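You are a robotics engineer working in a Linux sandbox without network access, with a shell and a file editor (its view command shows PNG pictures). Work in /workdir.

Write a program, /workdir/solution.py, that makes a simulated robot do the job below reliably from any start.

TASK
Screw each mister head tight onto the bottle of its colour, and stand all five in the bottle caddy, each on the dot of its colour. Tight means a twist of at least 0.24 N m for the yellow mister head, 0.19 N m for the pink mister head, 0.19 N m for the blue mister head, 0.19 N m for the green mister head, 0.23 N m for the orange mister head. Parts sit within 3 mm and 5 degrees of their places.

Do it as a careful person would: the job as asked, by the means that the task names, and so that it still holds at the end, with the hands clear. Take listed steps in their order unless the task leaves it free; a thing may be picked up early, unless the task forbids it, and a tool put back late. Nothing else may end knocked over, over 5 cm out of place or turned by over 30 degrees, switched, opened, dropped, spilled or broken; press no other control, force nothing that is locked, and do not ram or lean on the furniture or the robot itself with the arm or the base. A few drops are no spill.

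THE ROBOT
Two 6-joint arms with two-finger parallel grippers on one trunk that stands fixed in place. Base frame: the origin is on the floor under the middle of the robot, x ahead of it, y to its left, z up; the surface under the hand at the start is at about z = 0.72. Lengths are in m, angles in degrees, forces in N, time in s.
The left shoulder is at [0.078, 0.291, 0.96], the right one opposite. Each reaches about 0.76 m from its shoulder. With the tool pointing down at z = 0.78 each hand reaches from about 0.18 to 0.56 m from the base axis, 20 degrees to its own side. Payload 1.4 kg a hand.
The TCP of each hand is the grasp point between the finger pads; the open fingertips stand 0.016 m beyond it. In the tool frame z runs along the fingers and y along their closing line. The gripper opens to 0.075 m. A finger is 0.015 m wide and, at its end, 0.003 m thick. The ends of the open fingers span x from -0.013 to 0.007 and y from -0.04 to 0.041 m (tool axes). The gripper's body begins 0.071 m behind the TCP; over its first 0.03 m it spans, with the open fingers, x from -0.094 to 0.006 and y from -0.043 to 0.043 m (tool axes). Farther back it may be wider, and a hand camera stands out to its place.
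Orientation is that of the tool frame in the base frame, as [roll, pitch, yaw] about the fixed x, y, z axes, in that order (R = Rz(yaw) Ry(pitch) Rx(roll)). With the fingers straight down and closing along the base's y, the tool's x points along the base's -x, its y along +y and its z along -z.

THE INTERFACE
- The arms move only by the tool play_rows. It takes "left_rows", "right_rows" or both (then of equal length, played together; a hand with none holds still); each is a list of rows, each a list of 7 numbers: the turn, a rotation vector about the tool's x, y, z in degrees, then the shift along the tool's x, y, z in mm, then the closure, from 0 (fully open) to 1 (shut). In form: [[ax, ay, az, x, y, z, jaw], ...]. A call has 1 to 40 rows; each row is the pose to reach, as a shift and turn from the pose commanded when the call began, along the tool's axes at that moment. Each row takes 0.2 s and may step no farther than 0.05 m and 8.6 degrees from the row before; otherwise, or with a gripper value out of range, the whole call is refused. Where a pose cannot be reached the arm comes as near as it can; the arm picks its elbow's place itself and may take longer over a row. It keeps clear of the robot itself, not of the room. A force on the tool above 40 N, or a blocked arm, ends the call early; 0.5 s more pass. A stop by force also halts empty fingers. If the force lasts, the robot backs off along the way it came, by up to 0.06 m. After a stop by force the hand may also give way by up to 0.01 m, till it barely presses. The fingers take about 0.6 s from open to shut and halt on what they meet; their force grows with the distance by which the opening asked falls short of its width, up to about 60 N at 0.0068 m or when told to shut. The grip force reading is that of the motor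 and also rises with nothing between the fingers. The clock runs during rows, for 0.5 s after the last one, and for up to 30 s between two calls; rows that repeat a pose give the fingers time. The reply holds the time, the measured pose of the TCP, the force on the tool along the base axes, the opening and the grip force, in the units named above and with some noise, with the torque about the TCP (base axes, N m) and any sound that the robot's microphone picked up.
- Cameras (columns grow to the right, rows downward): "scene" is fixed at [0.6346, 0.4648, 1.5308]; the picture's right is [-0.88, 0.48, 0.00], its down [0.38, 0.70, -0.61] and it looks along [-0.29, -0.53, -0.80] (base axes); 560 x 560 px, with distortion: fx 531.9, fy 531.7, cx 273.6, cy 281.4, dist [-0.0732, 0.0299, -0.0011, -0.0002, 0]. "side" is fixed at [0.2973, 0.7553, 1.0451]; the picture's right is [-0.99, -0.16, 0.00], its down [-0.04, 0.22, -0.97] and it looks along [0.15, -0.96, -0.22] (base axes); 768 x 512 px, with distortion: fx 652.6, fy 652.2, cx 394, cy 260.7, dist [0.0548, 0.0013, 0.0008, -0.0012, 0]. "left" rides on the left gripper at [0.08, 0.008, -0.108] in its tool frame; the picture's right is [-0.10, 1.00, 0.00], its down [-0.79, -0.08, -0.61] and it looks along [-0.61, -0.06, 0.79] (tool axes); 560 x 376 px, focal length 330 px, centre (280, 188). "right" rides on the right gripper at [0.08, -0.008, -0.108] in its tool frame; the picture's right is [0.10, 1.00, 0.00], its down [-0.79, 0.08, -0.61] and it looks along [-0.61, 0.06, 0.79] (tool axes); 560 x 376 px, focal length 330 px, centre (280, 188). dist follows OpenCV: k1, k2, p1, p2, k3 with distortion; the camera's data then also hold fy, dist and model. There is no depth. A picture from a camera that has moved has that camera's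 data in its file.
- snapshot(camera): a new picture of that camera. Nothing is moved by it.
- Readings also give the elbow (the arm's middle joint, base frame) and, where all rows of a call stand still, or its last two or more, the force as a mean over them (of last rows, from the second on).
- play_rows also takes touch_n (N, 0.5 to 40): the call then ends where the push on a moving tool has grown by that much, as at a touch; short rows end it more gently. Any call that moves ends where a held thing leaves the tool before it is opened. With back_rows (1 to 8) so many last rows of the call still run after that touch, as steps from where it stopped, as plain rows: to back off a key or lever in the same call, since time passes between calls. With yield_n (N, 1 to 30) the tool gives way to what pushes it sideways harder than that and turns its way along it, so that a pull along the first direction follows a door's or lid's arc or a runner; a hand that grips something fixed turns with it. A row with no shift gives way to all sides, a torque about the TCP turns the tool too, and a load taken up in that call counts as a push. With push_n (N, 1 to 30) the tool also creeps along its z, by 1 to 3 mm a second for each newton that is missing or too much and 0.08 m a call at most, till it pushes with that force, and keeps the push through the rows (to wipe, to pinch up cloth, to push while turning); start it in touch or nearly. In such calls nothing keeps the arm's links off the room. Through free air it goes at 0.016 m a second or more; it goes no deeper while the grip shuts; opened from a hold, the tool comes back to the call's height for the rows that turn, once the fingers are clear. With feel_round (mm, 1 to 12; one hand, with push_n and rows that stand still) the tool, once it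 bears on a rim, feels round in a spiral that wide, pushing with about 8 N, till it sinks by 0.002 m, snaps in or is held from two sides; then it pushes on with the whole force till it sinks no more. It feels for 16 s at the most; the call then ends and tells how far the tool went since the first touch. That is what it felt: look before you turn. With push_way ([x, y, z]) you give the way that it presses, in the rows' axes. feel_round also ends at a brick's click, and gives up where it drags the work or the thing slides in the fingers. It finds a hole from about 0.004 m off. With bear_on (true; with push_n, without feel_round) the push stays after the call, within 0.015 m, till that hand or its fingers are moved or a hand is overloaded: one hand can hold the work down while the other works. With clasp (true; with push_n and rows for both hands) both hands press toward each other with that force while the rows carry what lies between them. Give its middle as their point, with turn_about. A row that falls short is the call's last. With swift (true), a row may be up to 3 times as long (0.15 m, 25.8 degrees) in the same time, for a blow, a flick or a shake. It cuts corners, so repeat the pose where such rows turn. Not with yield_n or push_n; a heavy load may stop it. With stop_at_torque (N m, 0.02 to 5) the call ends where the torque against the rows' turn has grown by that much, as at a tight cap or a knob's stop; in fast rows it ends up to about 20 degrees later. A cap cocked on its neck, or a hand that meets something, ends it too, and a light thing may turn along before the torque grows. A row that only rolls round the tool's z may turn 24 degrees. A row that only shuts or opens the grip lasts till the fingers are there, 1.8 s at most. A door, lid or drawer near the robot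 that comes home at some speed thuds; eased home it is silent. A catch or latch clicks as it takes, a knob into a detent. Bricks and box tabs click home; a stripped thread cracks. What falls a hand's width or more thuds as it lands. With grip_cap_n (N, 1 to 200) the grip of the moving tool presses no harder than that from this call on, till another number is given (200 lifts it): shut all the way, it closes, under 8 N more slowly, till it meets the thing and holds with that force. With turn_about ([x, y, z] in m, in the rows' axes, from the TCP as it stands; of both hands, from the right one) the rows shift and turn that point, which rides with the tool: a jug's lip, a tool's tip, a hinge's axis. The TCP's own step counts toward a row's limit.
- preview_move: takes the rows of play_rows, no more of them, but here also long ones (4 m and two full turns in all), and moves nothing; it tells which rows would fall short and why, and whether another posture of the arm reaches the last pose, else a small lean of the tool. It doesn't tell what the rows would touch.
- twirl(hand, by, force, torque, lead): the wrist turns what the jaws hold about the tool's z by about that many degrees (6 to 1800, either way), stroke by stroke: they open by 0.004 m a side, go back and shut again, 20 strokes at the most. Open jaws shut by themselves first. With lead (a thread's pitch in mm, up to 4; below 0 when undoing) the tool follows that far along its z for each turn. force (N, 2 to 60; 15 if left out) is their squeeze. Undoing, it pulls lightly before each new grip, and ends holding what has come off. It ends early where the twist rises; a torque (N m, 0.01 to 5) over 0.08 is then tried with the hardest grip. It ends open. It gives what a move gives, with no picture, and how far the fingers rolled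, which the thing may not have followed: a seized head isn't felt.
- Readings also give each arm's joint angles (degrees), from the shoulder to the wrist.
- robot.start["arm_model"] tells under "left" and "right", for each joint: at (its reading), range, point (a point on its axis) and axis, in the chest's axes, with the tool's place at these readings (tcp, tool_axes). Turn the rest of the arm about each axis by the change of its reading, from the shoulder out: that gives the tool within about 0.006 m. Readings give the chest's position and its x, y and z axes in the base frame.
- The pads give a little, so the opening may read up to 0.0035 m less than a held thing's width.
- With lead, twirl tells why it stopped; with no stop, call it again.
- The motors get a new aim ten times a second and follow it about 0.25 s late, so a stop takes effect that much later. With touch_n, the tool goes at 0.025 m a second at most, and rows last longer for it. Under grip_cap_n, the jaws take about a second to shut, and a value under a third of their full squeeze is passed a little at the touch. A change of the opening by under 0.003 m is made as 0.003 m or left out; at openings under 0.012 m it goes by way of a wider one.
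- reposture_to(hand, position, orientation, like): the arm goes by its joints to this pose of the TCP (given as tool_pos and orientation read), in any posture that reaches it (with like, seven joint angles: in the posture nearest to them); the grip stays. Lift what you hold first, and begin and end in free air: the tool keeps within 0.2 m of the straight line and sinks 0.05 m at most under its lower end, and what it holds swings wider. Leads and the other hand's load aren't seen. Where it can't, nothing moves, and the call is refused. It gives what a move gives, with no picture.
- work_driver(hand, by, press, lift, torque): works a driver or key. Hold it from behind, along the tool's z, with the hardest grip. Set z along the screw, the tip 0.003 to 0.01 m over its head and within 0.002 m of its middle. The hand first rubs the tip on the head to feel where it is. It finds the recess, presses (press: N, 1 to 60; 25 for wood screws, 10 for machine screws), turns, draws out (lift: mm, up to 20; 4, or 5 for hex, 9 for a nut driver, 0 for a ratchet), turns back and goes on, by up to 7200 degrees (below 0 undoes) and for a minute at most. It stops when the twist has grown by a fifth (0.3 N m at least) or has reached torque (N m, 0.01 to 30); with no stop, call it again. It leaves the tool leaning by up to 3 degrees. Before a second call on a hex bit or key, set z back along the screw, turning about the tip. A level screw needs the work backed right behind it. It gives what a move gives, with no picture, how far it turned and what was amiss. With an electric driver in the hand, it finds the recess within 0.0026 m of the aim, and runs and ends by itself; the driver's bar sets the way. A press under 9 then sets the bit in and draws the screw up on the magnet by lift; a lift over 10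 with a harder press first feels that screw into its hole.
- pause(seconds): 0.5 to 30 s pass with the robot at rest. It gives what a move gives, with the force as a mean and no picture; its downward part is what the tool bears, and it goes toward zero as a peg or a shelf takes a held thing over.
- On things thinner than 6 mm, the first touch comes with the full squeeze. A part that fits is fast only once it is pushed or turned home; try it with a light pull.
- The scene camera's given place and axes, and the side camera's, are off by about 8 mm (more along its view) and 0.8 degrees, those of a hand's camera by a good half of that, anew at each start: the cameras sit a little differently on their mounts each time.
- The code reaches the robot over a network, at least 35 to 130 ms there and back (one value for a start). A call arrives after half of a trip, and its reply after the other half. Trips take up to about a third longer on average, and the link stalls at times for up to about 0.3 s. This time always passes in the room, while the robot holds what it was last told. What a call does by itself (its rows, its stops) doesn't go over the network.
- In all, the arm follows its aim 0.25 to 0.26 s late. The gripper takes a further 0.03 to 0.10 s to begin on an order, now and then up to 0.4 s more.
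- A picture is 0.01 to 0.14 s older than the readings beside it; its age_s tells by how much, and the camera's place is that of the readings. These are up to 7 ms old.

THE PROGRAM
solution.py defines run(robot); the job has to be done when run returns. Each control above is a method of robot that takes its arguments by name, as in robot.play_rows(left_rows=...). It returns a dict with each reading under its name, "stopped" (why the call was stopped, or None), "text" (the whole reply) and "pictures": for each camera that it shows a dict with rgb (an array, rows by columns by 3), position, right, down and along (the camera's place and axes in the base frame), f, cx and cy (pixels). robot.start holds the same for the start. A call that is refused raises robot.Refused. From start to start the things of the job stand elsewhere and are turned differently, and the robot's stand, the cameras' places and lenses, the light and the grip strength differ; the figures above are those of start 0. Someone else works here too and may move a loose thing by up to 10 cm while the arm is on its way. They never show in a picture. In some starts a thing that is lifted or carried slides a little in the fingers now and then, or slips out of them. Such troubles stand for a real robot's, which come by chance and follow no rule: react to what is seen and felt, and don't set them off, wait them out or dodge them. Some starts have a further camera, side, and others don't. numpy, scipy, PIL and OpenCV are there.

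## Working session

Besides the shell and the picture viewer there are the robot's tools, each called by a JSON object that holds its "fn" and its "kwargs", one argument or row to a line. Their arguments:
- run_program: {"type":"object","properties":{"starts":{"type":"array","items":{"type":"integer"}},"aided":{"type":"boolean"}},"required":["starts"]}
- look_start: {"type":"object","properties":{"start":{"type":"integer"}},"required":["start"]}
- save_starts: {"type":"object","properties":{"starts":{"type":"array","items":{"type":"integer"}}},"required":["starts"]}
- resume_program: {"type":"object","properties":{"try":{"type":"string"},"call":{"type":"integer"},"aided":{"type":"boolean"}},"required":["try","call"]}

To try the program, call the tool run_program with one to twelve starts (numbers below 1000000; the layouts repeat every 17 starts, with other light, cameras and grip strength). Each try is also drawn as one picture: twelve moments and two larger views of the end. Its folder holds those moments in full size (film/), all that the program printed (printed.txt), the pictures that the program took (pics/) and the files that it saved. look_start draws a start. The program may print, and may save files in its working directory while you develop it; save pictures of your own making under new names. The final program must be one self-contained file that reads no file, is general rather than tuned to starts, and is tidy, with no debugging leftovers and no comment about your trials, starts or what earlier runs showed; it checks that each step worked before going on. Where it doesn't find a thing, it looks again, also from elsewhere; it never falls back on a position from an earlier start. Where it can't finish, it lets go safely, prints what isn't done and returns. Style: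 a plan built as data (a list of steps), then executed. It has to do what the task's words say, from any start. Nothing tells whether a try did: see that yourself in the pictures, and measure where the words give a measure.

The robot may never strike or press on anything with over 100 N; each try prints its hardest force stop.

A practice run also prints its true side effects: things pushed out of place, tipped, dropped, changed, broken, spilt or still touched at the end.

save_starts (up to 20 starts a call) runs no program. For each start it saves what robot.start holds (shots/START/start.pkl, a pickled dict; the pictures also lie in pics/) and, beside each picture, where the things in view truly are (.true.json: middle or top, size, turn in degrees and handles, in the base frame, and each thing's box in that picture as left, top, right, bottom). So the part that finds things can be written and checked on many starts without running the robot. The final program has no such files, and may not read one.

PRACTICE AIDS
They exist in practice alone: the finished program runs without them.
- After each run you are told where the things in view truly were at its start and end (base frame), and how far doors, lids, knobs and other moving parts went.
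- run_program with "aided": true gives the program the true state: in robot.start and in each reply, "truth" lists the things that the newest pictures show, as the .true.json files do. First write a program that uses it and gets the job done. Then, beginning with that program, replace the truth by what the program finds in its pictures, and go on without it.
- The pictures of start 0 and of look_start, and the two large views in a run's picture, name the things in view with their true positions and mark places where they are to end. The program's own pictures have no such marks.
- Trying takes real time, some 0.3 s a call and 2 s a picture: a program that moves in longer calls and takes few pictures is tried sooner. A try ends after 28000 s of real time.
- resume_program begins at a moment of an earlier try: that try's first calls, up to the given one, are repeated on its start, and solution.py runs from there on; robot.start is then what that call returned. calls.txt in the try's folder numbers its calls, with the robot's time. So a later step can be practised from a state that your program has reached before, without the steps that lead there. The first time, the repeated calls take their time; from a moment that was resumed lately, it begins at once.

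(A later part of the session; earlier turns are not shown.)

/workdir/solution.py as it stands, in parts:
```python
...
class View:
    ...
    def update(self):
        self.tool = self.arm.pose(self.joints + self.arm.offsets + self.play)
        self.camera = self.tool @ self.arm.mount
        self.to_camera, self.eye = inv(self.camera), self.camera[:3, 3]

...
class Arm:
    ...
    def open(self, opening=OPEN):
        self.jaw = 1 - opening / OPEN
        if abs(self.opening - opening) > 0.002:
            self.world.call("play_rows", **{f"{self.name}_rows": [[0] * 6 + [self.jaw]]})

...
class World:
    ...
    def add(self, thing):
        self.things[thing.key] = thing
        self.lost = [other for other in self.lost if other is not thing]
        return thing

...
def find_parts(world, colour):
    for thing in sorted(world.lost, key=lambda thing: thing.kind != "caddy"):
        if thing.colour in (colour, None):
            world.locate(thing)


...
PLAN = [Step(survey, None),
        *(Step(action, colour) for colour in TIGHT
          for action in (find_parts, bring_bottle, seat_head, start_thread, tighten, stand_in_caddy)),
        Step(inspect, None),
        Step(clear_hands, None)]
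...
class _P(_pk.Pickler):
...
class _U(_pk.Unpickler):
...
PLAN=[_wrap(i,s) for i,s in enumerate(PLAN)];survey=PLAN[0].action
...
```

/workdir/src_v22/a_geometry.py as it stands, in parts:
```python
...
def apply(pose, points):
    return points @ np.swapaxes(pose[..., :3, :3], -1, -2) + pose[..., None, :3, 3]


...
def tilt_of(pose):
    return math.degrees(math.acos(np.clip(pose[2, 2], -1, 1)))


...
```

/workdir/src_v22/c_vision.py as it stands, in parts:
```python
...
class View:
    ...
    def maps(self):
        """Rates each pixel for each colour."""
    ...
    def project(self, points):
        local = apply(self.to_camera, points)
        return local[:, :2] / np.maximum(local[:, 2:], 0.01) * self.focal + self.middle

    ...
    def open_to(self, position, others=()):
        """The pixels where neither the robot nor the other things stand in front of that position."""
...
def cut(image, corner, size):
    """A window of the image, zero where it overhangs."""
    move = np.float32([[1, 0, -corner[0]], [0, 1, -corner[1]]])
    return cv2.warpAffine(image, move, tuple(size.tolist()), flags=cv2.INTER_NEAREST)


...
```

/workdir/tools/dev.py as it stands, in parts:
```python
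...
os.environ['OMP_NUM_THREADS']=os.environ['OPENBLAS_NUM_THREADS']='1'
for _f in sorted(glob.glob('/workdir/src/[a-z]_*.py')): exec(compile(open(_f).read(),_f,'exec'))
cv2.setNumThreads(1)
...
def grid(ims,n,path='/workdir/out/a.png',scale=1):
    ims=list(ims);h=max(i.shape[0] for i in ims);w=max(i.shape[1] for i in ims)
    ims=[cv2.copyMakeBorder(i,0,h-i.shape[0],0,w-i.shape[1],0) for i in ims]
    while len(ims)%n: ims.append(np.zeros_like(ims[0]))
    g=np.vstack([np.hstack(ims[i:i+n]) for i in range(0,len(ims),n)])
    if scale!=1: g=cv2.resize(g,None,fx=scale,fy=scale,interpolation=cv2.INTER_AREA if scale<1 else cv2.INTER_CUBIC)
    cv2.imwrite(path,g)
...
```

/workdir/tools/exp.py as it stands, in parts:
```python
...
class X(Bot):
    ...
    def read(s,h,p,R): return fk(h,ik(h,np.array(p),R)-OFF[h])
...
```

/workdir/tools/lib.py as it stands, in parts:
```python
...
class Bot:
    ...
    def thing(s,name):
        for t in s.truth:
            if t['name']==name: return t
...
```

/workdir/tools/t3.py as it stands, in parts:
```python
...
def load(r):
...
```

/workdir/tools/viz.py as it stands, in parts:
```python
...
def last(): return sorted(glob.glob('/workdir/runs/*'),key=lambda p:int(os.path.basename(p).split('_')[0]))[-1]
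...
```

```bash
cd /workdir; cat src/b_shapes*; sed -n 1,241p src/d_arm*
```

```text
# ---------------------------------------------------------------- shapes

CELL_PITCH = 0.068
CELLS = [(i * CELL_PITCH, j * CELL_PITCH / 2) for j in (1, -1) for i in (-1, 0, 1)]
CADDY_FLOOR = 0.004
COLLAR_IN_STAND = 0.0815    # height of a head's collar over the table while it waits in its stand
COLLAR_RESTING = 0.0825     # and over the bottle's foot, as it is screwed down
COLLAR_STARTED = 0.081
COLLAR_TIGHT = 0.0777


class Part:
    """A convex piece of a thing. Without a colour it only hides; of a hollow one only the rim is seen."""

    def __init__(self, points_mm, colour=None, hollow=False):
        self.points, self.colour, self.hollow = np.array(points_mm, float) / 1000, colour, hollow
        self.planes = np.unique(ConvexHull(self.points).equations.round(6), axis=0)
        self.centre = self.points.mean(0)
        self.radius = norm(self.points - self.centre, axis=1).max()

    def depth(self, eye, rays):
        """How far along each unit ray from the eye the part begins."""
        depth = np.full(len(rays), np.inf)
        to_centre = self.centre - eye
        near = np.nonzero(to_centre @ to_centre - np.maximum(rays @ to_centre, 0) ** 2 < self.radius**2)[0]
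        if len(near) and not self.hollow:
            slope = rays[near] @ self.planes[:, :3].T + 1e-12
            reach = -(self.planes[:, :3] @ eye + self.planes[:, 3]) / slope
            enter = np.where(slope < 0, reach, -np.inf).max(1)
            leave = np.where(slope > 0, reach, np.inf).min(1)
            depth[near] = np.where((enter < leave) & (leave > 0), enter, np.inf)
        return depth


# parts are what the cameras see; blocks (middle, half sizes, corner radius) and balls are for keeping clear.
Shape = namedtuple("Shape", "parts blocks balls")


def lathe(profile, sides=32):
    angle = np.arange(sides) * 2 * np.pi / sides
    return np.vstack([np.c_[r * np.cos(angle), r * np.sin(angle), np.full(sides, z)] for r, z in profile])


def box(xs, ys, zs):
    return np.array(list(itertools.product(xs, ys, zs)), float)


def chain(a, b, radius, count):
    return [[*point, radius] for point in np.linspace(a, b, count)]


def make_shape(parts, blocks_mm, balls_mm):
    return Shape(parts, np.reshape(blocks_mm, (-1, 7)) / 1000, np.reshape(balls_mm, (-1, 4)) / 1000)


def bottle_shape(colour):
    """Origin in the middle of the foot."""
    parts = [Part(lathe([(25.5, 0), (26.5, 2), (26.7, 6), (28.5, 20), (29, 34.7)]), "white"),
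             Part(lathe([(29, 34.7), (29, 45.7)]), colour),
             Part(lathe([(29, 45.7), (29, 48.4), (28.4, 50.3), (22, 57), (16.5, 63.6)]), "white"),
             Part(lathe([(16.6, 63.6), (14.5, 77.4)]), "white"),
             Part(lathe([(11.8, 77.4), (11.8, 91.6)]), "white")]
    balls = [[0, 0, 30, 29], [0, 0, 66, 17], [0, 0, 82, 13]]
    balls += [[*point, 8] for point in lathe([(20, 8), (21, 48)], 8)]
    return make_shape(parts, [[0, 0, 28, 29, 29, 28, 29], [0, 0, 74, 16, 16, 18, 16]], balls)


def head_shape(colour, lift=0.0):
    """Origin on the axis, `lift` below the collar; the nozzle points along x."""
    x, z = np.array([(-20.9, 33.3), (-17.3, 45.2), (-14.7, 47.2), (0.1, 49.3), (12.8, 50.7), (34.6, 48.6),
                     (35, 35.7), (-10.4, 25.6)]).T
    shroud = [np.c_[x - bevel * np.sign(x - 5), np.full(8, y), z - bevel * np.sign(z - 40)]
              for y, bevel in ((-9.5, 0.8), (9.5, 0.8), (-8, 0), (8, 0))]
    trigger = [box(xs, (-4.8, 4.8), (z,)) for xs, z in (((15.7, 27.2), 32), ((32,), 15), ((33.4, 37.9), -1.9))]
    pieces = [(lathe([(15, 0), (15.3, 2), (15.3, 13.5), (13.7, 16.9)]), colour),
              (lathe([(10, 16.9), (10, 32)], 16), "white"),
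              (np.vstack(shroud), "white"),
              (lathe([(6.1, 34.8), (6.1, 43.7), (4.6, 45.2)], 16)[:, ::-1] + [0, 0, 42.1], colour),
              (np.vstack(trigger), colour)]
    up = np.array([0, 0, 1000 * lift])
    blocks = np.array([[0, 0, 16, 15.5, 15.5, 16, 15.5], [12, 0, 40, 33.5, 9.5, 11.5, 4], [27, 0, 15, 11, 5, 17, 2]])
    balls = np.array(chain([-12, 0, 41], [38, 0, 41], 11, 6) + chain([24, 0, 26], [35, 0, 2], 6, 4)
                     + chain([0, 0, -63], [0, 0, -10], 3, 6) + [[0, 0, 10, 17]])
    blocks[:, :3] += up
    balls[:, :3] += up
    return make_shape([Part(points + up, hue) for points, hue in pieces], blocks, balls)


def mister_shape(colour, collar):
    """A bottle with its head on."""
    bottle, head = bottle_shape(colour), head_shape(colour, collar)
    return Shape(bottle.parts[:-1] + head.parts, np.vstack([bottle.blocks, head.blocks]),
                 np.vstack([bottle.balls, head.balls]))


def caddy_shape(cells):
    """Origin under the middle, x along the long side; cells gives each colour's place."""
    arc = np.radians(np.arange(0, 91, 15))
    corner = np.c_[90.3 + 14 * np.cos(arc), 56.2 + 14 * np.sin(arc), np.ones(len(arc))]
    shell = [corner * [i, j, z] for i in (1, -1) for j in (1, -1) for z in (1, 39.3)]
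    parts = [Part(lathe([(22.2, 3.8), (22.2, 3.9)]) + [1000 * x, 1000 * y, 0], colour)
             for colour, (x, y) in cells.items()]
    parts += [Part(box((x - 1.2, x + 1.2), (-67, 67), (0, 38))) for x in (-101, -34, 34, 101)]
    parts += [Part(box((-101, 101), (y - 1.2, y + 1.2), (0, 38))) for y in (-67, 0, 67)]
    parts.append(Part(np.vstack(shell), "grey", hollow=True))
    return make_shape(parts, [0, 0, 20, 104, 70, 20, 14], [])


def stand_shape(posts):
    """The drip stand, from the places of its posts (in m)."""
    places = 1000 * np.c_[posts, np.zeros((len(posts), 5))]
    blocks = places[:, None] + [[0, 0, 48, 10, 10, 48, 10], [0, 0, 5, 44, 44, 5, 44]]
    return make_shape([Part(lathe([(8.5, 8), (8.5, 94)], 12) + place[:3]) for place in places], blocks, [])


def finger_part():
    """The finger on the tool's +y side, with its pad at y = 0."""
    return Part(np.vstack([box((-14, 8), (-1, 4), (17,)), box((-94, 12), (-1, 26), (-62,))]))


def hand_balls(opening):
    """Balls round the hand, in the tool frame; those of the finger ends come first."""
    tips, rest = [], chain([-44, 0, -166], [-44, 0, -110], 33, 3) + chain([-10, 0, -128], [75, 0, -128], 9, 5)
    rest.append([95, 0, -128, 21])
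    for x in (-78, -44, -10):
        rest += chain([x, -32, -82], [x, 32, -82], 21, 3)
    for side in (-1, 1):
        y = side * 500 * opening
        tips += [[-3, y + side * 2, 7, 10], [-6, y + side * 3, -8, 12]]
        for out, back, z, radius, count in ((6, -24, -26, 13, 2), (10, -44, -45, 14, 3), (11, -84, -61, 14, 5)):
            rest += chain([-4, y + side * out, z], [back, y + side * out, z], radius, count)
    return np.array(tips + rest) / 1000


FINGER = finger_part()
LINK_BALLS = [np.array(balls) / 1000 for balls in (chain([0, 0, 130], [0, 0, 264], 40, 3),
                                                  chain([0, 0, 50], [245, 0, 60], 42, 6),
                                                  [[45, 0, -25, 40], [60, 0, -74, 42]])]
TRUNK = np.array([[-90, 0, 430, 250, 440, 430, 10], [0, 0, 1200, 50, 50, 400, 20]]) / 1000


def block_distance(blocks, points):
    """Distance from points (..., 3) to the nearest of some upright blocks with rounded corners."""
    over = abs(points[..., None, :] - blocks[:, :3]) - blocks[:, 3:6]
    x, y = over[..., 0] + blocks[:, 6], over[..., 1] + blocks[:, 6]
    side = np.hypot(np.maximum(x, 0), np.maximum(y, 0)) + np.minimum(np.maximum(x, y), 0) - blocks[:, 6]
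    outside = np.hypot(np.maximum(side, 0), np.maximum(over[..., 2], 0))
    return (outside + np.minimum(np.maximum(side, over[..., 2]), 0)).min(-1)


def placed_balls(pose, balls):
    centres = apply(pose, balls[:, :3])
    return np.concatenate([centres, np.broadcast_to(balls[:, 3:], centres.shape[:-1] + (1,))], -1)


def ball_distance(balls, others):
    """The least gap between sets of balls (..., n, 4) and one other set (m, 4)."""
    a, b = balls[..., :3], others[:, :3]
    squares = (a**2).sum(-1)[..., None] + (b**2).sum(-1) - 2 * a @ b.T
    return (np.sqrt(np.maximum(squares, 0)) - balls[..., 3:] - others[:, 3]).min((-1, -2))


# How far a thing may be from where it is believed to be, as a step (shift and rotation vector).
ON_TABLE = np.array([0.04, 0.04, 1e-5, 0.01, 0.01, 10])
PERCHED = np.array([0.04, 0.04, 0.001, 1.5, 1.5, 10])
FALLEN = np.array([0.02, 0.02, 0.02, 20, 20, 20])
IN_HAND = np.array([0.003, 0.003, 0.003, 2.5, 2.5, 2.5])


class Thing:
    """A bottle, head, mister (the two joined), the drip stand or the caddy."""

    def __init__(self, kind, colour, shape, pose, slack=ON_TABLE):
        self.kind, self.colour, self.shape, self.pose, self.slack = kind, colour, shape, pose, slack
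        self.holder = self.taken_from = None    # the arm that holds it, and where that found it
        self.support = self.berth = None        # the caddy once it stands on its dot, and its pose in that
        self.tight = self.fallen = False

    def __str__(self):
        return f"the {self.colour} {self.kind}" if self.colour else f"the {self.kind}"

    @property
    def key(self):
        return self.kind, self.colour

    @property
    def xy(self):
        return self.pose[:2, 3]

    @property
    def hues(self):
        return sorted({part.colour for part in self.shape.parts} & set(TIGHT))


# ---------------------------------------------------------------- moving

OPEN = 0.075
ROW_SHIFT, ROW_TURN, ROWS_PER_CALL = 0.03, 7.5, 22
AWKWARD, TOO_COSTLY = 2, 6
ARMS_APART = 0.012    # the robot itself keeps its arms about this far from each other
SIGHT_LINE = np.linspace([0, 0, -0.06, 0.03], [0, 0, -0.2, 0.01], 8)


def count_rows(poses, stride, degrees=ROW_TURN):
    """How many rows of at most this stride a smooth path through the poses needs."""
    steps = step_between(poses[:-1], poses[1:])
    longest = np.maximum(norm(steps[:, :3], axis=1) / stride, norm(steps[:, 3:], axis=1) / degrees).max()
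    return max(1, math.ceil(longest * len(steps)))


def straining(margin):
    """A cost that is 1 at a joint's limit."""
    return np.exp(np.minimum(-margin / 4, 5))


def crowding(gap):
    """A cost that is 1 at a touch."""
    return np.exp(np.minimum(-gap / 0.004, 5))


class Arm:
    """One arm with its hand and camera. Its poses and joint angles are true ones, not readings."""

    def __init__(self, world, name):
        self.world, self.name, self.side = world, name, 1 if name == "left" else -1
        self.given_mount = inv(self.read_pose()) @ camera_pose(world.reply["pictures"][name])
        self.shoulder, self.white = shift(0.06, 0.3 * self.side, 0.96), None
        self.calibrate(np.zeros(len(CALIBRATION_SLACK)))
        self.jaw = float(np.clip(1 - self.opening / OPEN, 0, 1))
        self.load = self.grip = self.how = None    # the thing held, the tool's pose in its frame, the grasp
        self.home = shift(0.25, 0.4 * self.side, 0.98) @ pointing(0)

    def calibrate(self, calibration):
        self.calibration, self.offsets = calibration, calibration[:6]
        self.mount = moved(self.given_mount, calibration[6:12])
        self.seat = moved(self.shoulder, calibration[12:]) @ inv(self.shoulder)

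    def reading(self, key):
        return np.array(self.world.reply[f"{self.name}_{key}"])

    def read_pose(self):
        return make_pose(self.reading("tool_pos"), Rotation.from_euler("xyz", self.reading("orientation"), True))

    @property
    def other(self):
        return self.world.right if self.side == 1 else self.world.left

    @property
    def opening(self):
        return float(self.reading("gripper_width"))

    def joints(self, tool=None):
        if tool is None:
            return solve_joints(self.side, self.read_pose()) + self.offsets
        return solve_joints(self.side, inv(self.seat) @ tool)

    def pose(self, joints=None):
        return self.seat @ link_poses(self.side, self.joints() if joints is None else joints)[-1]

    def margin(self, joints):
        """How far the readings are from the ends of their ranges, or the joints themselves from their stops."""
        return np.minimum(joint_margin(joints - self.offsets),
                          joint_margin(solve_joints(self.side, self.pose(joints))) + 2)

    def balls(self, joints, opening=None, loaded=True):
        """Balls (centre and radius) round the hand, the links and the load."""
        *links, tool = link_poses(self.side, joints)
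        groups = [(tool, hand_balls(self.opening if opening is None else opening)), *zip(links, LINK_BALLS)]
        if loaded and self.load:
            groups.append((tool @ inv(self.grip), self.load.shape.balls))
        return np.concatenate([placed_balls(self.seat @ pose, balls) for pose, balls in groups], -2)

    def clearance(self, joints):
        """The least gap between the arm with its load and everything else."""
        balls = self.balls(joints)
        return np.minimum(self.world.room_for(balls), self.apart(balls, self.other.joints()))

    def apart(self, balls, other_joints, loaded=True):
        return ball_distance(balls, self.other.balls(other_joints, loaded=loaded)) - ARMS_APART

    def strain(self, tools, opening, ignore):
        """What the tool poses cost, for being near the joints' limits and near things."""
        joints = self.joints(tools)
        cost = straining(self.margin(joints))
        within = cost < 3
        cost[within] += crowding(self.world.room_for(self.balls(joints[within], opening, loaded=False), ignore))
        return cost + 100 * ~within

    def play(self, poses, hold=0, **options):
        """Leads the tool through the poses, a row each; returns why it was stopped, or None."""
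        readings = link_poses(self.side, self.joints(poses) - self.offsets)[-1]
        chunks = np.array_split(readings, math.ceil(len(readings) / ROWS_PER_CALL))
        for chunk in chunks:
            steps = step_between(np.eye(4), inv(self.read_pose()) @ chunk)
            lead_in = count_rows(np.array([self.read_pose(), chunk[0]]), ROW_SHIFT, 8.4)
            steps = np.vstack([np.linspace(0, steps[0], lead_in + 1)[1:-1], steps])
            rows = np.c_[steps[:, 3:], 1000 * steps[:, :3], np.full(len(steps), self.jaw)].tolist()
            rows += rows[-1:] * hold * (chunk is chunks[-1])
            stopped = self.world.call("play_rows", **{f"{self.name}_rows": rows}, **options)
            if stopped:
                return stopped
        return None

    def follow(self, poses, hold=0, **options):
        stopped = self.play(poses, hold, **options)
        if stopped:
            raise Trouble(f"the {self.name} arm was stopped: {stopped}")
        if "would meet the other arm" in self.world.reply["text"]:
            raise Trouble(f"the {self.name} arm found the other one in its way")

    def line(self, *goals, stride=0.015, **options):
        """Straight moves from goal to goal; rows are `stride` apart at most."""
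        if self.margin(self.joints(np.array(goals))).min() < -6:
            raise Trouble(f"the {self.name} arm cannot reach that far")
        poses = []
        for start, goal in itertools.pairwise([self.pose(), *goals]):
            step, count = step_between(start, goal), count_rows(np.array([start, goal]), stride)
            poses += [moved(start, step * (i + 1) / count) for i in range(count)]
        self.follow(np.array(poses), 1, **options)

    def settle(self, goal, tolerance=0.0012):
        """Takes out what sag and friction leave of a move, at the load's foot if there is a load."""
        foot = inv(self.grip) if self.load else np.eye(4)
        for _ in range(5):
            error = step_between(self.pose() @ foot, goal @ foot)
            if norm(error[:2]) < tolerance and abs(error[2]) < 0.0015 and norm(error[3:]) < 1.2:
                return
            self.line(goal, stride=0.004)

    def turn_about(self, axis, degrees, feed=0.0, **options):
        """Turns the tool about the z of the pose `axis` and moves it along that by `feed`."""
        shares = np.linspace(0, 1, math.ceil(abs(degrees) / ROW_TURN) + 1)[1:]
        screw = turn(Z, degrees * shares) @ shift(z=feed * shares)
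        return self.play(axis @ screw @ inv(axis) @ self.pose(), **options)

    def routes(self, goal):
        """Ways to the goal as lists of joint angles, the plainest first."""
        start, first, last = self.pose(), self.joints(), self.joints(goal)
        yield [first, last]
        for height in (0.86, 0.9, 0.94, 0.98, 1.01):
            leave, arrive = (self.joints(shift(z=max(0, height - pose[2, 3])) @ pose) for pose in (start, goal))
            yield from ([first, leave, last], [first, arrive, last], [first, leave, arrive, last])
        dice = np.random.default_rng(0)
        for spread in np.linspace(5, 45, 380):
            detour = spread * dice.normal([0, -0.5, -0.5, 0, 0, 0], 0.8, (2, 6))    # shoulder and elbow tend to lift
            yield [first, first + (last - first) * 0.2 + detour[0], last + (first - last) * 0.2 + detour[1], last]

    def way_to(self, goal, tries=400):
        """The first route that keeps clear of the things, the trunk and the other arm, or one that nearly does."""
        ends = np.array([self.joints(), self.joints(goal)])
        gaps, least_margin = self.clearance(ends), min(1, *self.margin(ends)) - 0.5
        best, best_lack = None, -0.008
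        for route in itertools.islice(self.routes(goal), tries if self.margin(ends[1]) > -6 else 0):
            path = np.vstack([np.linspace(a, b, 2 + int(abs(b - a).max() / 3)) for a, b in itertools.pairwise(route)])
            poses = self.pose(path)
            if self.margin(self.joints(poses)).min() < least_margin:
                continue
            walked = np.r_[0, np.cumsum(norm(np.diff(poses[:, :3, 3], axis=0), axis=1))]
            wanted = np.minimum(0.02, np.minimum(gaps[0] + 0.1 * walked, gaps[1] + 0.1 * (walked[-1] - walked)))
            lack = (self.clearance(path) - wanted).min()
            if lack > best_lack:
                best, best_lack = route, lack
            if lack > -0.001:
                break
        return best

    def travel(self, goal):
        """A move through free air."""
        route = self.way_to(goal)
        if route is None:
            raise Trouble(f"the {self.name} arm finds no free way")
        legs = [np.linspace(a, b, 1 + count_rows(self.pose(np.linspace(a, b, 12)), ROW_SHIFT))[1:]
                for a, b in itertools.pairwise(route) if abs(b - a).max() > 0.05]
        if legs:
            self.follow(self.pose(np.vstack(legs)), 1)

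    def park(self):
        if norm(step_between(self.pose(), self.home) / ([0.02] * 3 + [8] * 3)) > 1:
            self.travel(self.home)

    def open(self, opening=OPEN):
        self.jaw = 1 - opening / OPEN
        if abs(self.opening - opening) > 0.002:
            self.world.call("play_rows", **{f"{self.name}_rows": [[0] * 6 + [self.jaw]]})

    def shut(self, force):
        self.jaw = 1.0
        self.world.call("play_rows", **{f"{self.name}_rows": [[0] * 6 + [1.0]] * 2}, grip_cap_n=force)

    def hold(self, thing, how):
        self.load, self.grip, self.how = thing, inv(thing.pose) @ self.pose(), how
        thing.holder, thing.support, thing.slack = self, None, IN_HAND

    def release(self):
        thing, self.load, self.grip = self.load, None, None
        thing.holder, thing.fallen = None, tilt_of(thing.pose) > 45
        thing.slack = PERCHED if thing.kind == "head" or thing.fallen else ON_TABLE
        return thing

    def view(self):
        picture = self.world.robot.snapshot(camera=self.name)["pictures"][self.name]
        return View(self, picture, self.other)

    def watch(self, point, tried, ignore=(), passing=()):
        """Goes where the camera sees the point well, if it can, and tells whether it did.

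        The view is from another side than the directions in `tried` and is added to them.
        It leaves room for the other hand to come to the poses `passing`.
        """
        heading, slant, roll, distance = (a.ravel() for a in np.meshgrid(
            np.arange(-180, 180, 15), (20, 32, 44, 56, 68), (-50, -25, 0, 25, 50), (0.2, 0.25, 0.3, 0.36)))
        sights = shift(*point) @ pointing(heading, slant)
        tools = sights @ shift(z=-distance) @ turn(Z, roll) @ turn(Y, 22) @ shift(*-self.mount[:3, 3])
        joints = self.joints(tools)
        cost = straining(self.margin(joints)) + 3 * distance + abs(slant - 48) / 100
        cost += abs(joints - self.joints(self.home))[:, 0] / 200
        for direction in tried:
            cost += np.maximum(sights[:, :3, 2] @ direction, 0) ** 4
        best = np.argsort(cost)[:900]
        line = placed_balls(sights[best], SIGHT_LINE)
        free = np.minimum(ball_distance(line, self.other.balls(self.other.joints(), loaded=False)),
                          self.world.room_for(line, ignore))
        gap = self.clearance(joints[best])
        for pose in passing:
            gap = np.minimum(gap, self.apart(self.balls(joints[best]), self.other.joints(pose)))
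        cost[best] += crowding((gap - 0.015) / 3) - 25 * np.minimum(free, 0) + TOO_COSTLY * (gap < 0.01)
        for k in best[np.argsort(cost[best])][:30]:
            if cost[k] < TOO_COSTLY and self.way_to(tools[k], 16):
                self.travel(tools[k])
                print("   watch", self.name, cost[k].round(2), heading[k], slant[k], roll[k], distance[k])
                tried.append(sights[k, :3, 2])
                return True
        return False
```

```bash
cd /workdir; cat tools/fake3.py; cat tools/drops.py; timeout 300 python tools/fake3.py 0 6
```

```text
exec(open('/workdir/tools/dev.py').read())
import builtins,traceback
V='-v' in sys.argv
def print(*a):
    if V: builtins.print(*a)
class Fake:
    class Refused(Exception): pass
    def __init__(s,k):
        s.start=pickle.load(open(f'/workdir/shots/{k}/start.pkl','rb'));s.r=dict(s.start);s.n=0;s.rows=0;s.truth={};s.tw=0;s.wd={}
        for f in glob.glob(f'/workdir/shots/{k}/pics/*.true.json'): s.truth.update({t['name']:t for t in json.load(open(f))['things']})
    def play_rows(s,**k):
        s.r=dict(s.r);s.n+=1;s.r['stopped']=None
        for h in('left','right'):
            if h+'_rows' in k:
                rows=np.array(k[h+'_rows'],float);assert len(rows)<=40;s.rows+=len(rows)
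                Rs=Rotation.from_rotvec(np.vstack([[0,0,0],rows[:,:3]]),degrees=True);d=(Rs[:-1].inv()*Rs[1:]).as_rotvec(degrees=True)
                assert norm(d,axis=1).max()<8.6,d
                assert norm(np.diff(np.vstack([[0,0,0],rows[:,3:6]]),axis=0),axis=1).max()<50
                w=rows[-1];R=Rotation.from_euler('xyz',s.r[h+'_orientation'],degrees=True)
                s.r[h+'_tool_pos']=list(np.array(s.r[h+'_tool_pos'])+R.apply(w[3:6])/1000);s.r[h+'_orientation']=list((R*Rotation.from_rotvec(np.radians(w[:3]))).as_euler('xyz',degrees=True))
                s.r[h+'_gripper_width']=.075*(1-w[6])
                if w[6]==1:
                    a=getattr(s.w,h)
                    if 'grip_cap_n' in k:
                        how=sys._getframe(3).f_locals.get('how');s.wd[h]=how.width if how else .054
                    s.r[h+'_gripper_width']=s.wd[h]
        if 'stop_at_torque' in k:
            s.tw+=1
            if s.tw%3==0: s.r['stopped']='torque'
        return s.r
def look(s,*arms,wanted=()): s.robot.pics=getattr(s.robot,'pics',0)+len(arms);return set(s.things.values())
World.look=look
class FV:
    def develop(s): pass
    def open_for(s,*a): pass
Arm.view=lambda s:FV()
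match=lambda view,shape,pose,*a:(100*pose[2,3],)
twist_felt=lambda *a:1
def survey_(w):
    w.cells={'green':CELLS[3],'orange':CELLS[5],'yellow':CELLS[0],'pink':CELLS[1],'blue':CELLS[2]}
    for th in [Thing('caddy',None,caddy_shape(w.cells),None)]+[t for c in TIGHT for t in(Thing('bottle',c,bottle_shape(c),None),Thing('head',c,head_shape(c),None,PERCHED))]:
        xy,yaw=true_xy(w.robot.truth,th);assert np.isfinite(xy).all(),str(th);th.pose=standing(xy,yaw,TABLE+COLLAR_IN_STAND*(th.kind=='head'));w.add(th)
    w.fixed_blocks=TRUNK;posts=np.array([t.xy for t in w.things.values() if t.kind=='head']);Q=[t.xy for t in w.things.values()];w.area=[np.min(Q,0)-.005,np.max(Q,0)];w.add(Thing('stand',None,stand_shape(posts-posts.mean(0)),standing(posts.mean(0))));w.lost=[]
    g=np.random.default_rng(w.robot.k)
    for a in w.arms:
        c=np.zeros(18);c[3:6]=g.uniform(-5,5,3);c[12]=.0039*c[3];a.calibrate(c)
World.survey=survey_
_pu=pick_up
def pick_up(w,th,plan):
    held=th.holder;c=_pu(w,th,plan);c=c._replace(goal=th.pose) if c.goal is None else c;T=c.goal@c.grip@DOWN
    LOG.append(f'{th.kind[0]}{c.arm.name[0].upper()}{"*" if held else ""}{'' if c.how in(NECK,SHROUD,MISTER_TOP) else 'B' if c.how is BODY else 'T' if c.how in TUBES else 'C'}{tilt_of(c.grip@DOWN)*np.sign((c.grip@DOWN)[2,0]):.0f}/{c.twist}:{c.cost:.1f}');print(th,LOG[-1],c.goal[:2,3],yaw_of(c.goal),yaw_of(T));return c
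_fo=Arm.follow
def follow(s,poses,*a,**k):
    q=s.joints(poses);m=s.margin(q).min();c=s.clearance(q).min() if sys._getframe(1).f_code.co_name=='travel' else 1
    if m<1 or c<.001: LOG.append(f'[{sys._getframe(2).f_code.co_name} m{m:.0f} c{c*1000:.0f}]')
    _fo(s,poses,*a,**k)
Arm.follow=follow
for k in [int(a) for a in sys.argv[1:] if a!='-v']:
    f=Fake(k);f.k=k;w=World(f);f.w=w;LOG=[];t0=time.time()
    try:
        for st in PLAN:
            if st.action is bring_bottle: LOG.append('\n    ')
            st.action(w,st.colour)
    except Exception as e: LOG.append(traceback.format_exc()[-600:])
    builtins.print(k,'calls',f.n,'rows',f.rows,'pics',getattr(f,'pics',0),'cpu',round(time.time()-t0),*LOG)
# drops.py RUN : the story of each drop
import sys,glob,re
for d in sorted(glob.glob(f'/workdir/runs/{sys.argv[1]}*')):
    L=open(d+'/out.txt').read().split('\n');print('=====',d[-3:],L[-2]);story={};col=None
    for l in L[:-2]:
        w=l.split()
        if len(w)<2: continue
        if w[1]=='##': col=w[4];continue
        o=None
        if 'INJECT' in l: o=f'{w[0]}:DROP{w[-1]}'
        elif w[1]=='recognise': o=f'r{float(w[5]):.2f}/{float(w[-1]):.0f}'
        elif w[1]=='TRUE': o='T'+re.sub(r'[\[\]() ]|\.0\b','',l.split('TRUE')[1]).replace('0.','.')
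        elif w[1]=='carry':
            m=re.search(r'(left|right) (held)? h (\S+) pitch (\d+) twist \S+ cost (\S+)',l)
            if int(m[4])>50 or m[3] not in('0.041','0.080','0.118') or float(m[5])>1.5: o=f'{m[1][0]}{"*" if m[2] else ""}[{m[3].replace("0.0","").replace("0.","")}/{m[4]} c{float(m[5]):.1f}]'
        elif 'off dot' in l: o='OK'
        elif 'stopped' in l and 'torque grew' not in l and 'left the tool' not in l: o=f'{w[0]}:STOP '+l.split('):')[-1][:22]
        elif re.match(r'\d+ [a-z ]+: ',l) and not l.split()[1].startswith(('stopped','heard')) : o=w[0]+':'+re.sub(r'the |\b(yellow|pink|blue|green|orange) ','',l.split(': ',1)[1])[:26].replace(' ','_')
        if o and (not story.get(col) or story[col][-1]!=o) and 'given_up' not in o: story.setdefault(col,[]).append(o)
    for c,s in story.items():
        if s!=['OK'] and (not sys.argv[2:] or s[-1]!='OK' or sys.argv[2]=='all'): print(' ',c[:2],*s)
0 calls 330 rows 2611 pics 112 cpu 19 
     bL0/0:0.0 hR0/0:0.1 mR*-0/0:0.0 mL0/0:0.0 
     bL20/0:0.1 hR0/0:0.1 mR*0/0:0.0 mL10/0:0.1 
     bL0/0:0.0 hR20/-25:0.2 mR*0/0:0.0 mR*0/0:0.2 
     bL0/0:0.0 hR0/0:0.1 mR*0/0:0.0 mL0/0:0.0 
     bL0/0:0.0 hR10/0:0.1 mR*0/0:0.0 mR*0/0:0.1
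6 calls 347 rows 2778 pics 116 cpu 19 
     bL0/0:0.0 hR-15/0:0.2 mR*0/0:0.1 mL20/0:0.1 
     bL40/0:0.5 hR0/0:0.1 mR*0/0:0.1 mL20/0:0.1 
     bL0/0:0.0 hR30/-25:0.3 mR*0/0:0.1 mR20/0:0.1 
     bL20/0:0.1 hR0/0:0.1 mR*0/0:0.1 mL10/0:0.1 
     bL0/0:0.0 hR10/0:0.2 mR*0/0:0.1 mR*-0/0:0.2
```

```bash
cd /workdir; sed -i "s#sorted(glob.glob('/workdir/src/\[a-z\]_\*.py'))#sorted(glob.glob('/workdir/'+os.environ.get('SRC','src')+'/[a-z]_*.py'))#" tools/dev.py; head -4 tools/dev.py; diff <(cat src/c_vision.py) <(cat src_v22/c_vision.py) | head; grep -c recognise runs/02[012]*/out.txt | tr '\n' ' '; ls runs/022_start602 | tr '\n' ' ' | cut -c1-900; grep -n -B3 -A4 'recognise' runs/022_start602/out.txt | head -40 | cut -c1-200
```

```text
import os,sys,glob,pickle,time,json
os.environ['OMP_NUM_THREADS']=os.environ['OPENBLAS_NUM_THREADS']='1'
for _f in sorted(glob.glob('/workdir/'+os.environ.get('SRC','src')+'/[a-z]_*.py')): exec(compile(open(_f).read(),_f,'exec'))
cv2.setNumThreads(1)
runs/020_start401/out.txt:3 runs/020_start402/out.txt:2 runs/020_start403/out.txt:2 runs/020_start404/out.txt:47 runs/020_start405/out.txt:28 runs/020_start406/out.txt:4 runs/020_start407/out.txt:2 runs/020_start408/out.txt:1 runs/021_start501/out.txt:0 runs/021_start502/out.txt:0 runs/021_start503/out.txt:7 runs/021_start504/out.txt:0 runs/021_start505/out.txt:0 runs/021_start506/out.txt:0 runs/021_start507/out.txt:1 runs/021_start508/out.txt:0 runs/021_start509/out.txt:0 runs/021_start510/out.txt:0 runs/021_start511/out.txt:0 runs/021_start512/out.txt:1 runs/022_start601/out.txt:11 runs/022_start602/out.txt:11 runs/022_start603/out.txt:20 runs/022_start604/out.txt:14 runs/022_start605/out.txt:9 runs/022_start606/out.txt:12 runs/022_start607/out.txt:11 runs/022_start608/out.txt:7 calls.txt film film.png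 out.txt pics printed.txt rec.pkl solution.py state_1001_32.pkl state_105_3.pkl state_136_4.pkl state_143_5.pkl state_162_6.pkl state_195_8.pkl state_214_9.pkl state_225_7.pkl state_271_9.pkl state_287_9.pkl state_32_2.pkl state_344_10.pkl state_369_11.pkl state_388_12.pkl state_423_14.pkl state_437_15.pkl state_448_13.pkl state_492_15.pkl state_50_3.pkl state_510_15.pkl state_559_16.pkl state_585_17.pkl state_603_18.pkl state_616_20.pkl state_61_1.pkl state_633_21.pkl state_642_19.pkl state_687_21.pkl state_719_22.pkl state_726_23.pkl state_743_24.pkl state_779_26.pkl state_797_27.pkl state_807_25.pkl state_853_27.pkl state_853_31.pkl state_855_32.pkl state_856_27.pkl state_870_25.pkl state_936_25.pkl state_997_25.pkl state_997_31.pkl 
16-98    watch right 1.79 105 44 0 0.25
17-102    watch left 2.25 -105 44 25 0.3
18-104    watch left 2.66 0 44 -25 0.25
19:105    recognise the yellow head 0.8886 [ 0.452 -0.198  0.804] 4.5948
20-105    TRUE ([0.451, -0.182, 0.794], -68.0, 4)
21-110 ## 3 seat_head yellow t 195.6
22-110    grasp r ye-h d[0.8 0.9 -0.1] tilt 4.3 e[2. 0.1 1.1] T4
23-114    carry right  h 0.041 pitch 0 twist 0 cost 0.08 w 0.0181 goal [ 0.258 -0.   ] heading 140
--
68-263    watch right 2.0 90 44 0 0.36
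69-267    watch left 2.21 -135 44 0 0.25
70-270    watch left 2.48 15 44 -25 0.25
71:271    recognise the pink head 0.8046 [ 0.368 -0.068  0.757] 123.7519
72-271    TRUE ([0.357, -0.06, 0.76], 11.0, 124)
73-274 ## 9 seat_head pink t 488.9
74-274    grasp l pi-h d[0.2 1.1 0. ] tilt 123.3 e[1.1 1.2 1.8] T124
75-279    carry left  h -0.045 pitch 37 twist 0 cost 0.77 w 0.0031 goal [ 0.573 -0.004] heading 9
--
133-485    watch right 2.02 120 44 0 0.25
134-489    watch left 2.04 -120 44 25 0.25
135-491    watch left 2.54 -30 44 -50 0.3
136:492    recognise the blue head 0.8362 [ 0.481 -0.144  0.751] 98.2362
137-492    TRUE ([0.471, -0.145, 0.75], 55.0, 99)
138-495 ## 15 seat_head blue t 910.5
139-495    grasp l bl-h d[-0.6 2.8 -0.2] tilt 98.3 e[-0.2 3.2 1.8] T99
140-500    carry left  h -0.045 pitch 44 twist 0 cost 1.26 w 0.003 goal [0.573 0.264] heading 24
--
192-679    watch right 1.77 105 44 0 0.25
193-683    watch left 2.19 -120 44 25 0.3
194-686    watch left 2.65 15 44 -25 0.25
195:687    recognise the green head 0.8623 [ 0.37  -0.209  0.803] 4.2341
196-687    TRUE ([0.37, -0.194, 0.794], -68.0, 4)
197-692 ## 21 seat_head green t 1312.8
198-692    grasp r gr-h d[0.5 0.4 0. ] tilt 4.0 e[0.7 -0.5 0.5] T4
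199-697    carry right  h 0.041 pitch 0 twist 0 cost 0.05 w 0.0182 goal [0.258 0.   ] heading 140
--
240-846    watch right 1.76 105 44 0 0.25
241-850    watch left 2.3 -120 44 0 0.25
242-852    watch left 2.41 0 44 0 0.25
243:853    recognise the orange head 0.576 [ 0.345 -0.174  0.779] 139.0052
```

```bash
cd /workdir; mkdir -p out/set; cat > tools/mkset.py <<'EOF'
# mkset.py RUNDIR : replay the find_parts steps of a run with its own code, and save what recognise was given
import os,sys,glob,pickle,time,io
os.environ['OMP_NUM_THREADS']=os.environ['OPENBLAS_NUM_THREADS']='1'
D=sys.argv[1];src=open(D+'/solution.py').read()
exec(compile(src,'sol','exec'));cv2.setNumThreads(1)
import builtins
def print(*a): pass
f=open(D+'/rec.pkl','rb');R=[]
for _ in range(5000):
    try: R.append(pickle.load(f))
    except Exception: break
start,R=R[0],R[1:]
class End(BaseException): pass
class Rp:
    class Refused(Exception): pass
    def __init__(s): s.n=0;s.head=None
    def __getattr__(s,name):
        def f(**k):
            if s.n>=len(R) or R[s.n][0]!=name: raise End()
            r=R[s.n][2];s.n+=1
            if name=='snapshot': s.truth.update({t['name']:t for t in r.get('truth') or []})
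            return r
        return f
REC=Rp();_rec=recognise;_cs=colour_spots;last={};count=0
def cs(views,thing,others):
    if len(views)>4: last['scan']=views
    return _cs(views,thing,others)
colour_spots=cs
def dump(name,o):
    for v in o['views']: v.__dict__.pop('image',None);v.__dict__.pop('maps',None)
    with open(name,'wb') as g: _P(g).dump(o)
def recognise(views,thing,spot,others):
    global count
    r=_rec(views,thing,spot,others);count+=1
    dump(f'/workdir/out/set/{D[-3:]}_{REC.n}_{thing.colour[:2]}{thing.kind[0]}.pkl',dict(views=views,thing=thing,spot=spot,others=others,truth=dict(REC.truth),gauge=REC.gauge,old=r))
    return r
seen=set()
for p in sorted(glob.glob(D+'/state_*.pkl'),key=lambda x:int(x.split('_')[-2])):
    n,i=map(int,p[:-4].split('_')[-2:])
    if i%6!=1 or i>30: continue
    w,REC.gauge,REC.truth=_U(open(p,'rb')).load();REC.n=n;w.robot=REC
    colour=PLAN[i].colour
    key=tuple(sorted(t.key for t in w.lost if t.colour==colour))
    if sum(k==key for k,_ in seen)>=3: continue
    seen.add((key,n))
    try: find_parts(w,colour)
    except (End,Trouble): pass
builtins.print(D,count)
EOF
ls -d runs/022* runs/021_start503 runs/021_start507 runs/021_start512 runs/020* | timeout 2400 xargs -P2 -n1 timeout 900 python tools/mkset.py 2>&1 | tail -30; ls out/set | wc -l; du -sh out/set
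```

```text
Still running in the background as job /tmp/bash_jobs.1000/a315f2ad915e (pid 7965).
```

```bash
cd /workdir; cat /tmp/bash_jobs.1000/a315f2ad915e/stdout | tail -25; cat > tools/setlib.py <<'EOF'
exec(open('/workdir/tools/dev.py').read())
def load(p):
    o=_U(open(p,'rb')).load();th=o['thing']
    o['T']=T=o['truth'].get(f"{th.colour} mister {'bottle' if th.kind=='bottle' else 'head'}")
    return o
def centre(o,pose):
    c={'bottle':[0,0,.0458],'head':[.012,0,-.0077],'mister':[.012,0,.072]}[o['thing'].kind]
    return apply(o['gauge']@pose,np.array([c]))[0]
def verdict(o,pose):
    T=o['T'];return norm(centre(o,pose)-T['centre'])<.008 and abs(tilt_of(pose)-T['tilt'])<8
EOF
cat > tools/setlist.py <<'EOF'
exec(open('/workdir/tools/setlib.py').read())
for p in sorted(glob.glob('/workdir/out/set/*.pkl')):
    o=load(p);T=o['T'];s,pose=o['old']
    print(p[17:-4],len(o['views']),f"{s:.2f} {tilt_of(pose):.0f}",'OK' if verdict(o,pose) else '--',f"spot {1000*norm(o['spot'][:2]-T['centre'][:2]):.0f} T{T['tilt']}" if not verdict(o,pose) else '',end=' | ')
EOF
timeout 500 python tools/setlist.py
```

```text
  with open(name,'wb') as g: _P(g).dump(o)
runs/022_start604 14
/workdir/tools/mkset.py:41: DeprecationWarning: Pickle, copy, and deepcopy support will be removed from itertools in Python 3.14.
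  w,REC.gauge,REC.truth=_U(open(p,'rb')).load();REC.n=n;w.robot=REC
runs/022_start603 20
/workdir/tools/mkset.py:41: DeprecationWarning: Pickle, copy, and deepcopy support will be removed from itertools in Python 3.14.
  w,REC.gauge,REC.truth=_U(open(p,'rb')).load();REC.n=n;w.robot=REC
/workdir/tools/mkset.py:31: DeprecationWarning: Pickle, copy, and deepcopy support will be removed from itertools in Python 3.14.
  with open(name,'wb') as g: _P(g).dump(o)
/workdir/tools/mkset.py:31: DeprecationWarning: Pickle, copy, and deepcopy support will be removed from itertools in Python 3.14.
  with open(name,'wb') as g: _P(g).dump(o)
runs/022_start605 9
/workdir/tools/mkset.py:41: DeprecationWarning: Pickle, copy, and deepcopy support will be removed from itertools in Python 3.14.
  w,REC.gauge,REC.truth=_U(open(p,'rb')).load();REC.n=n;w.robot=REC
/workdir/tools/mkset.py:31: DeprecationWarning: Pickle, copy, and deepcopy support will be removed from itertools in Python 3.14.
  with open(name,'wb') as g: _P(g).dump(o)
runs/022_start606 12
/workdir/tools/mkset.py:41: DeprecationWarning: Pickle, copy, and deepcopy support will be removed from itertools in Python 3.14.
  w,REC.gauge,REC.truth=_U(open(p,'rb')).load();REC.n=n;w.robot=REC
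/workdir/tools/mkset.py:31: DeprecationWarning: Pickle, copy, and deepcopy support will be removed from itertools in Python 3.14.
  with open(name,'wb') as g: _P(g).dump(o)
runs/022_start607 11
runs/022_start608 7
145
378M	out/set
401_184_pib 4 0.86 86 OK  | 401_238_pib 4 0.87 86 OK  | 401_435_blh 4 0.85 4 OK  | 402_352_blh 4 0.87 85 OK  | 402_87_yeb 4 0.68 0 OK  | 403_218_pib 4 0.89 87 OK  | 403_513_grh 4 0.89 8 OK  | 404_148_yeb 4 -0.14 110 -- spot 112 T87 | 404_160_yeb 4 0.04 142 -- spot 457 T88 | 404_172_yeb 4 0.20 111 -- spot 290 T88 | 404_216_yeb 4 0.11 163 -- spot 465 T88 | 404_228_yeb 4 0.07 128 -- spot 635 T88 | 404_239_yeb 4 0.14 120 -- spot 450 T88 | 404_284_yeb 4 -0.06 90 -- spot 131 T88 | 404_296_yeb 4 0.03 154 -- spot 108 T88 | 404_307_yeb 4 0.05 155 -- spot 557 T88 | 404_499_blh 4 0.86 1 OK  | 404_553_blb 4 0.82 86 OK  | 404_747_grh 4 0.10 86 -- spot 395 T60 | 404_758_grh 4 0.06 25 -- spot 391 T60 | 404_801_grh 4 0.11 86 -- spot 393 T61 | 404_813_grh 4 0.07 25 -- spot 390 T61 | 404_824_grh 4 0.30 27 -- spot 59 T61 | 404_868_grh 4 0.13 47 -- spot 391 T62 | 405_277_blb 4 0.04 78 -- spot 646 T87 | 405_288_blb 4 0.27 138 -- spot 313 T87 | 405_299_blb 4 0.14 163 -- spot 643 T87 | 405_343_blb 4 0.21 107 -- spot 298 T87 | 405_354_blb 4 0.06 163 -- spot 646 T87 | 405_365_blb 4 0.19 105 -- spot 294 T87 | 405_409_blb 4 0.25 69 -- spot 313 T87 | 405_420_blb 4 0.05 21 -- spot 643 T87 | 405_431_blb 4 0.19 114 -- spot 290 T87 | 405_567_grh 4 0.86 4 OK  | 406_185_pib 4 0.90 87 OK  | 406_431_orh 4 0.42 72 -- spot 350 T99 | 406_442_orh 4 0.62 83 -- spot 569 T99 | 406_502_orh 4 0.64 115 -- spot 585 T99 | 407_204_pih 4 0.81 99 OK  | 407_479_orb 4 0.89 86 OK  | 408_334_blb 4 0.90 86 OK  | <string>:3: DeprecationWarning: Pickle, copy, and deepcopy support will be removed from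 itertools in Python 3.14.
Traceback (most recent call last):
  File "/workdir/tools/setlist.py", line 4, in <module>
    print(p[17:-4],len(o['views']),f"{s:.2f} {tilt_of(pose):.0f}",'OK' if verdict(o,pose) else '--',f"spot {1000*norm(o['spot'][:2]-T['centre'][:2]):.0f} T{T['tilt']}" if not verdict(o,pose) else '',end=' | ')
                                                                          ~~~~~~~^^^^^^^^
  File "<string>", line 10, in verdict
TypeError: 'NoneType' object is not subscriptable
```

```bash
cd /workdir; sed -i '1a import warnings;warnings.simplefilter("ignore")' tools/setlib.py; sed -i "s/T=o\['T'\];return norm/T=o['T'];return bool(T) and norm/" tools/setlib.py; cat > tools/setlist.py <<'EOF'
exec(open('/workdir/tools/setlib.py').read())
for p in sorted(glob.glob('/workdir/out/set/[56]*.pkl')):
    o=load(p);T=o['T'];s,pose=o['old']
    print(p[17:-4],f"{s:.2f}/{tilt_of(pose):.0f}",'' if not T or verdict(o,pose) else f"s{1000*norm(o['spot'][:2]-T['centre'][:2]):.0f} T{T['tilt']}",end='| ')
EOF
timeout 500 python tools/setlist.py
```

```text
503_433_grh 0.49/103 | 503_445_grh 0.63/172 | 503_454_grh 0.03/69 | 503_496_grh 0.49/98 | 503_507_grh 0.41/95 | 503_518_grh 0.20/60 | 503_561_grh 0.69/172 | 507_399_grh 0.79/93 | 512_187_pib 0.83/0 | 601_100_yeh 0.83/76 | 601_1178_pib 0.56/0 | 601_1242_pib 0.71/0 | 601_176_pih 0.69/172 | 601_345_blh 0.73/122 | 601_592_grh 0.36/101 s12 T172| 601_604_grh 0.38/85 s38 T172| 601_646_grh 0.39/116 s21 T172| 601_657_grh 0.70/172 | 601_815_orh 0.87/7 | 601_881_orh 0.70/130 | 602_105_yeh 0.89/5 | 602_271_pih 0.80/124 | 602_492_blh 0.84/98 | 602_687_grh 0.86/4 | 602_853_orh 0.58/139 s17 T172| 602_913_orh 0.50/116 s17 T172| 602_924_orh 0.67/75 s370 T172| 602_936_orh 0.67/120 s347 T172| 602_979_orh 0.49/130 s18 T172| 602_990_orh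 0.67/115 s349 T172| 602_997_orh 0.68/79 s392 T172| 603_100_yeh 0.12/77 s192 T81| 603_112_yeh 0.37/40 s243 T81| 603_125_yeh 0.01/93 s261 T81| 603_170_yeh 0.03/85 s217 T81| 603_182_yeh 0.14/72 s243 T81| 603_193_yeh 0.03/46 s610 T81| 603_272_pih 0.86/0 | 603_416_blh 0.42/99 s22 T172| 603_429_blh 0.54/118 s17 T172| 603_440_blh 0.42/81 s313 T172| 603_482_blh 0.44/109 s22 T172| 603_494_blh 0.52/119 s23 T172| 603_504_blh 0.12/107 s528 T172| 603_579_grh 0.71/99 | 603_888_orh 0.63/81 s305 T81| 603_900_orh 0.64/115 s298 T81| 603_908_orh 0.60/114 s330 T81| 603_947_orh 0.54/87 s34 T81| 603_959_orh 0.65/74 s326 T81| 603_972_orh 0.53/71 s312 T81| 604_102_yeh 0.25/50 s625 T99| 604_114_yeh 0.30/134 s619 T99| 604_126_yeh 0.09/89 s232 T99| 604_170_yeh 0.24/168 s624 T99| 604_182_yeh 0.10/15 s226 T99| 604_194_yeh 0.24/142 s602 T99| 604_268_pih 0.81/82 | 604_486_blh 0.55/145 | 604_497_blh 0.29/142 | 604_508_blh 0.14/107 s442 T145| 604_551_blh 0.40/151 | 604_561_blh 0.61/144 | 604_716_grh 0.60/172 | 604_817_orh 0.88/7 | 605_102_yeh 0.85/0 | 605_370_blh 0.33/86 s177 T99| 605_380_blh 0.12/113 s710 T99| 605_386_blh 0.61/102 s192 T99| 605_428_blh 0.38/98 s174 T99| 605_435_blh 0.61/102 s192 T99| 605_445_blh 0.38/94 | 605_520_grh 0.61/172 | 605_597_orh 0.74/141 | 606_102_yeh 0.76/106 | 606_320_pih 0.37/171 s23 T172| 606_330_pih 0.77/173 | 606_506_blh 0.62/79 | 606_578_grh 0.30/128 s40 T114| 606_588_grh 0.64/114 | 606_790_orh 0.66/74 s300 T99| 606_803_orh 0.70/81 s282 T99| 606_815_orh 0.52/79 s265 T99| 606_859_orh 0.65/74 s285 T99| 606_871_orh 0.65/106 s277 T99| 606_884_orh 0.53/79 s263 T99| 607_109_yeh 0.44/108 s17 T172| 607_119_yeh 0.03/73 s447 T172| 607_162_yeh 0.53/105 s16 T172| 607_173_yeh 0.06/87 s480 T172| 607_185_yeh 0.19/134 s522 T172| 607_257_pih 0.88/99 | 607_330_blh 0.16/103 s640 T97| 607_340_blh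 0.79/98 | 607_538_grh 0.74/105 | 607_780_orh 0.81/106 | 607_99_yeh 0.54/89 s10 T172| 608_101_yeh 0.27/165 | 608_112_yeh 0.71/172 | 608_331_pih 0.81/22 | 608_483_blh 0.88/99 | 608_649_grh 0.71/172 | 608_849_orh 0.46/111 s32 T172| 608_861_orh 0.73/172 | 
```

```bash
cd /workdir; cat > tools/setshow.py <<'EOF'
exec(open('/workdir/tools/setlib.py').read())
ims=[]
for n in sys.argv[1:]:
    o=load(glob.glob(f'/workdir/out/set/{n}*')[0])
    for v in o['views']:
        c=v.project(o['spot'][None])[0].astype(int)
        im=bgr(v.rgb);m=v.maps[o['thing'].colour];
        a=cut(im,c-90,np.array([180,180]));b=cut(np.dstack([v.maps['white']*160,m*255,(1-v.open_to(o['spot'],o['others']))*120]).astype(np.uint8),c-90,np.array([180,180]))
        ims+= [a,b]
grid(ims,8)
EOF
timeout 200 python tools/setshow.py 602_853 603_416 607_109 601_592 603_947 602_924
```

```text
(no output)
```

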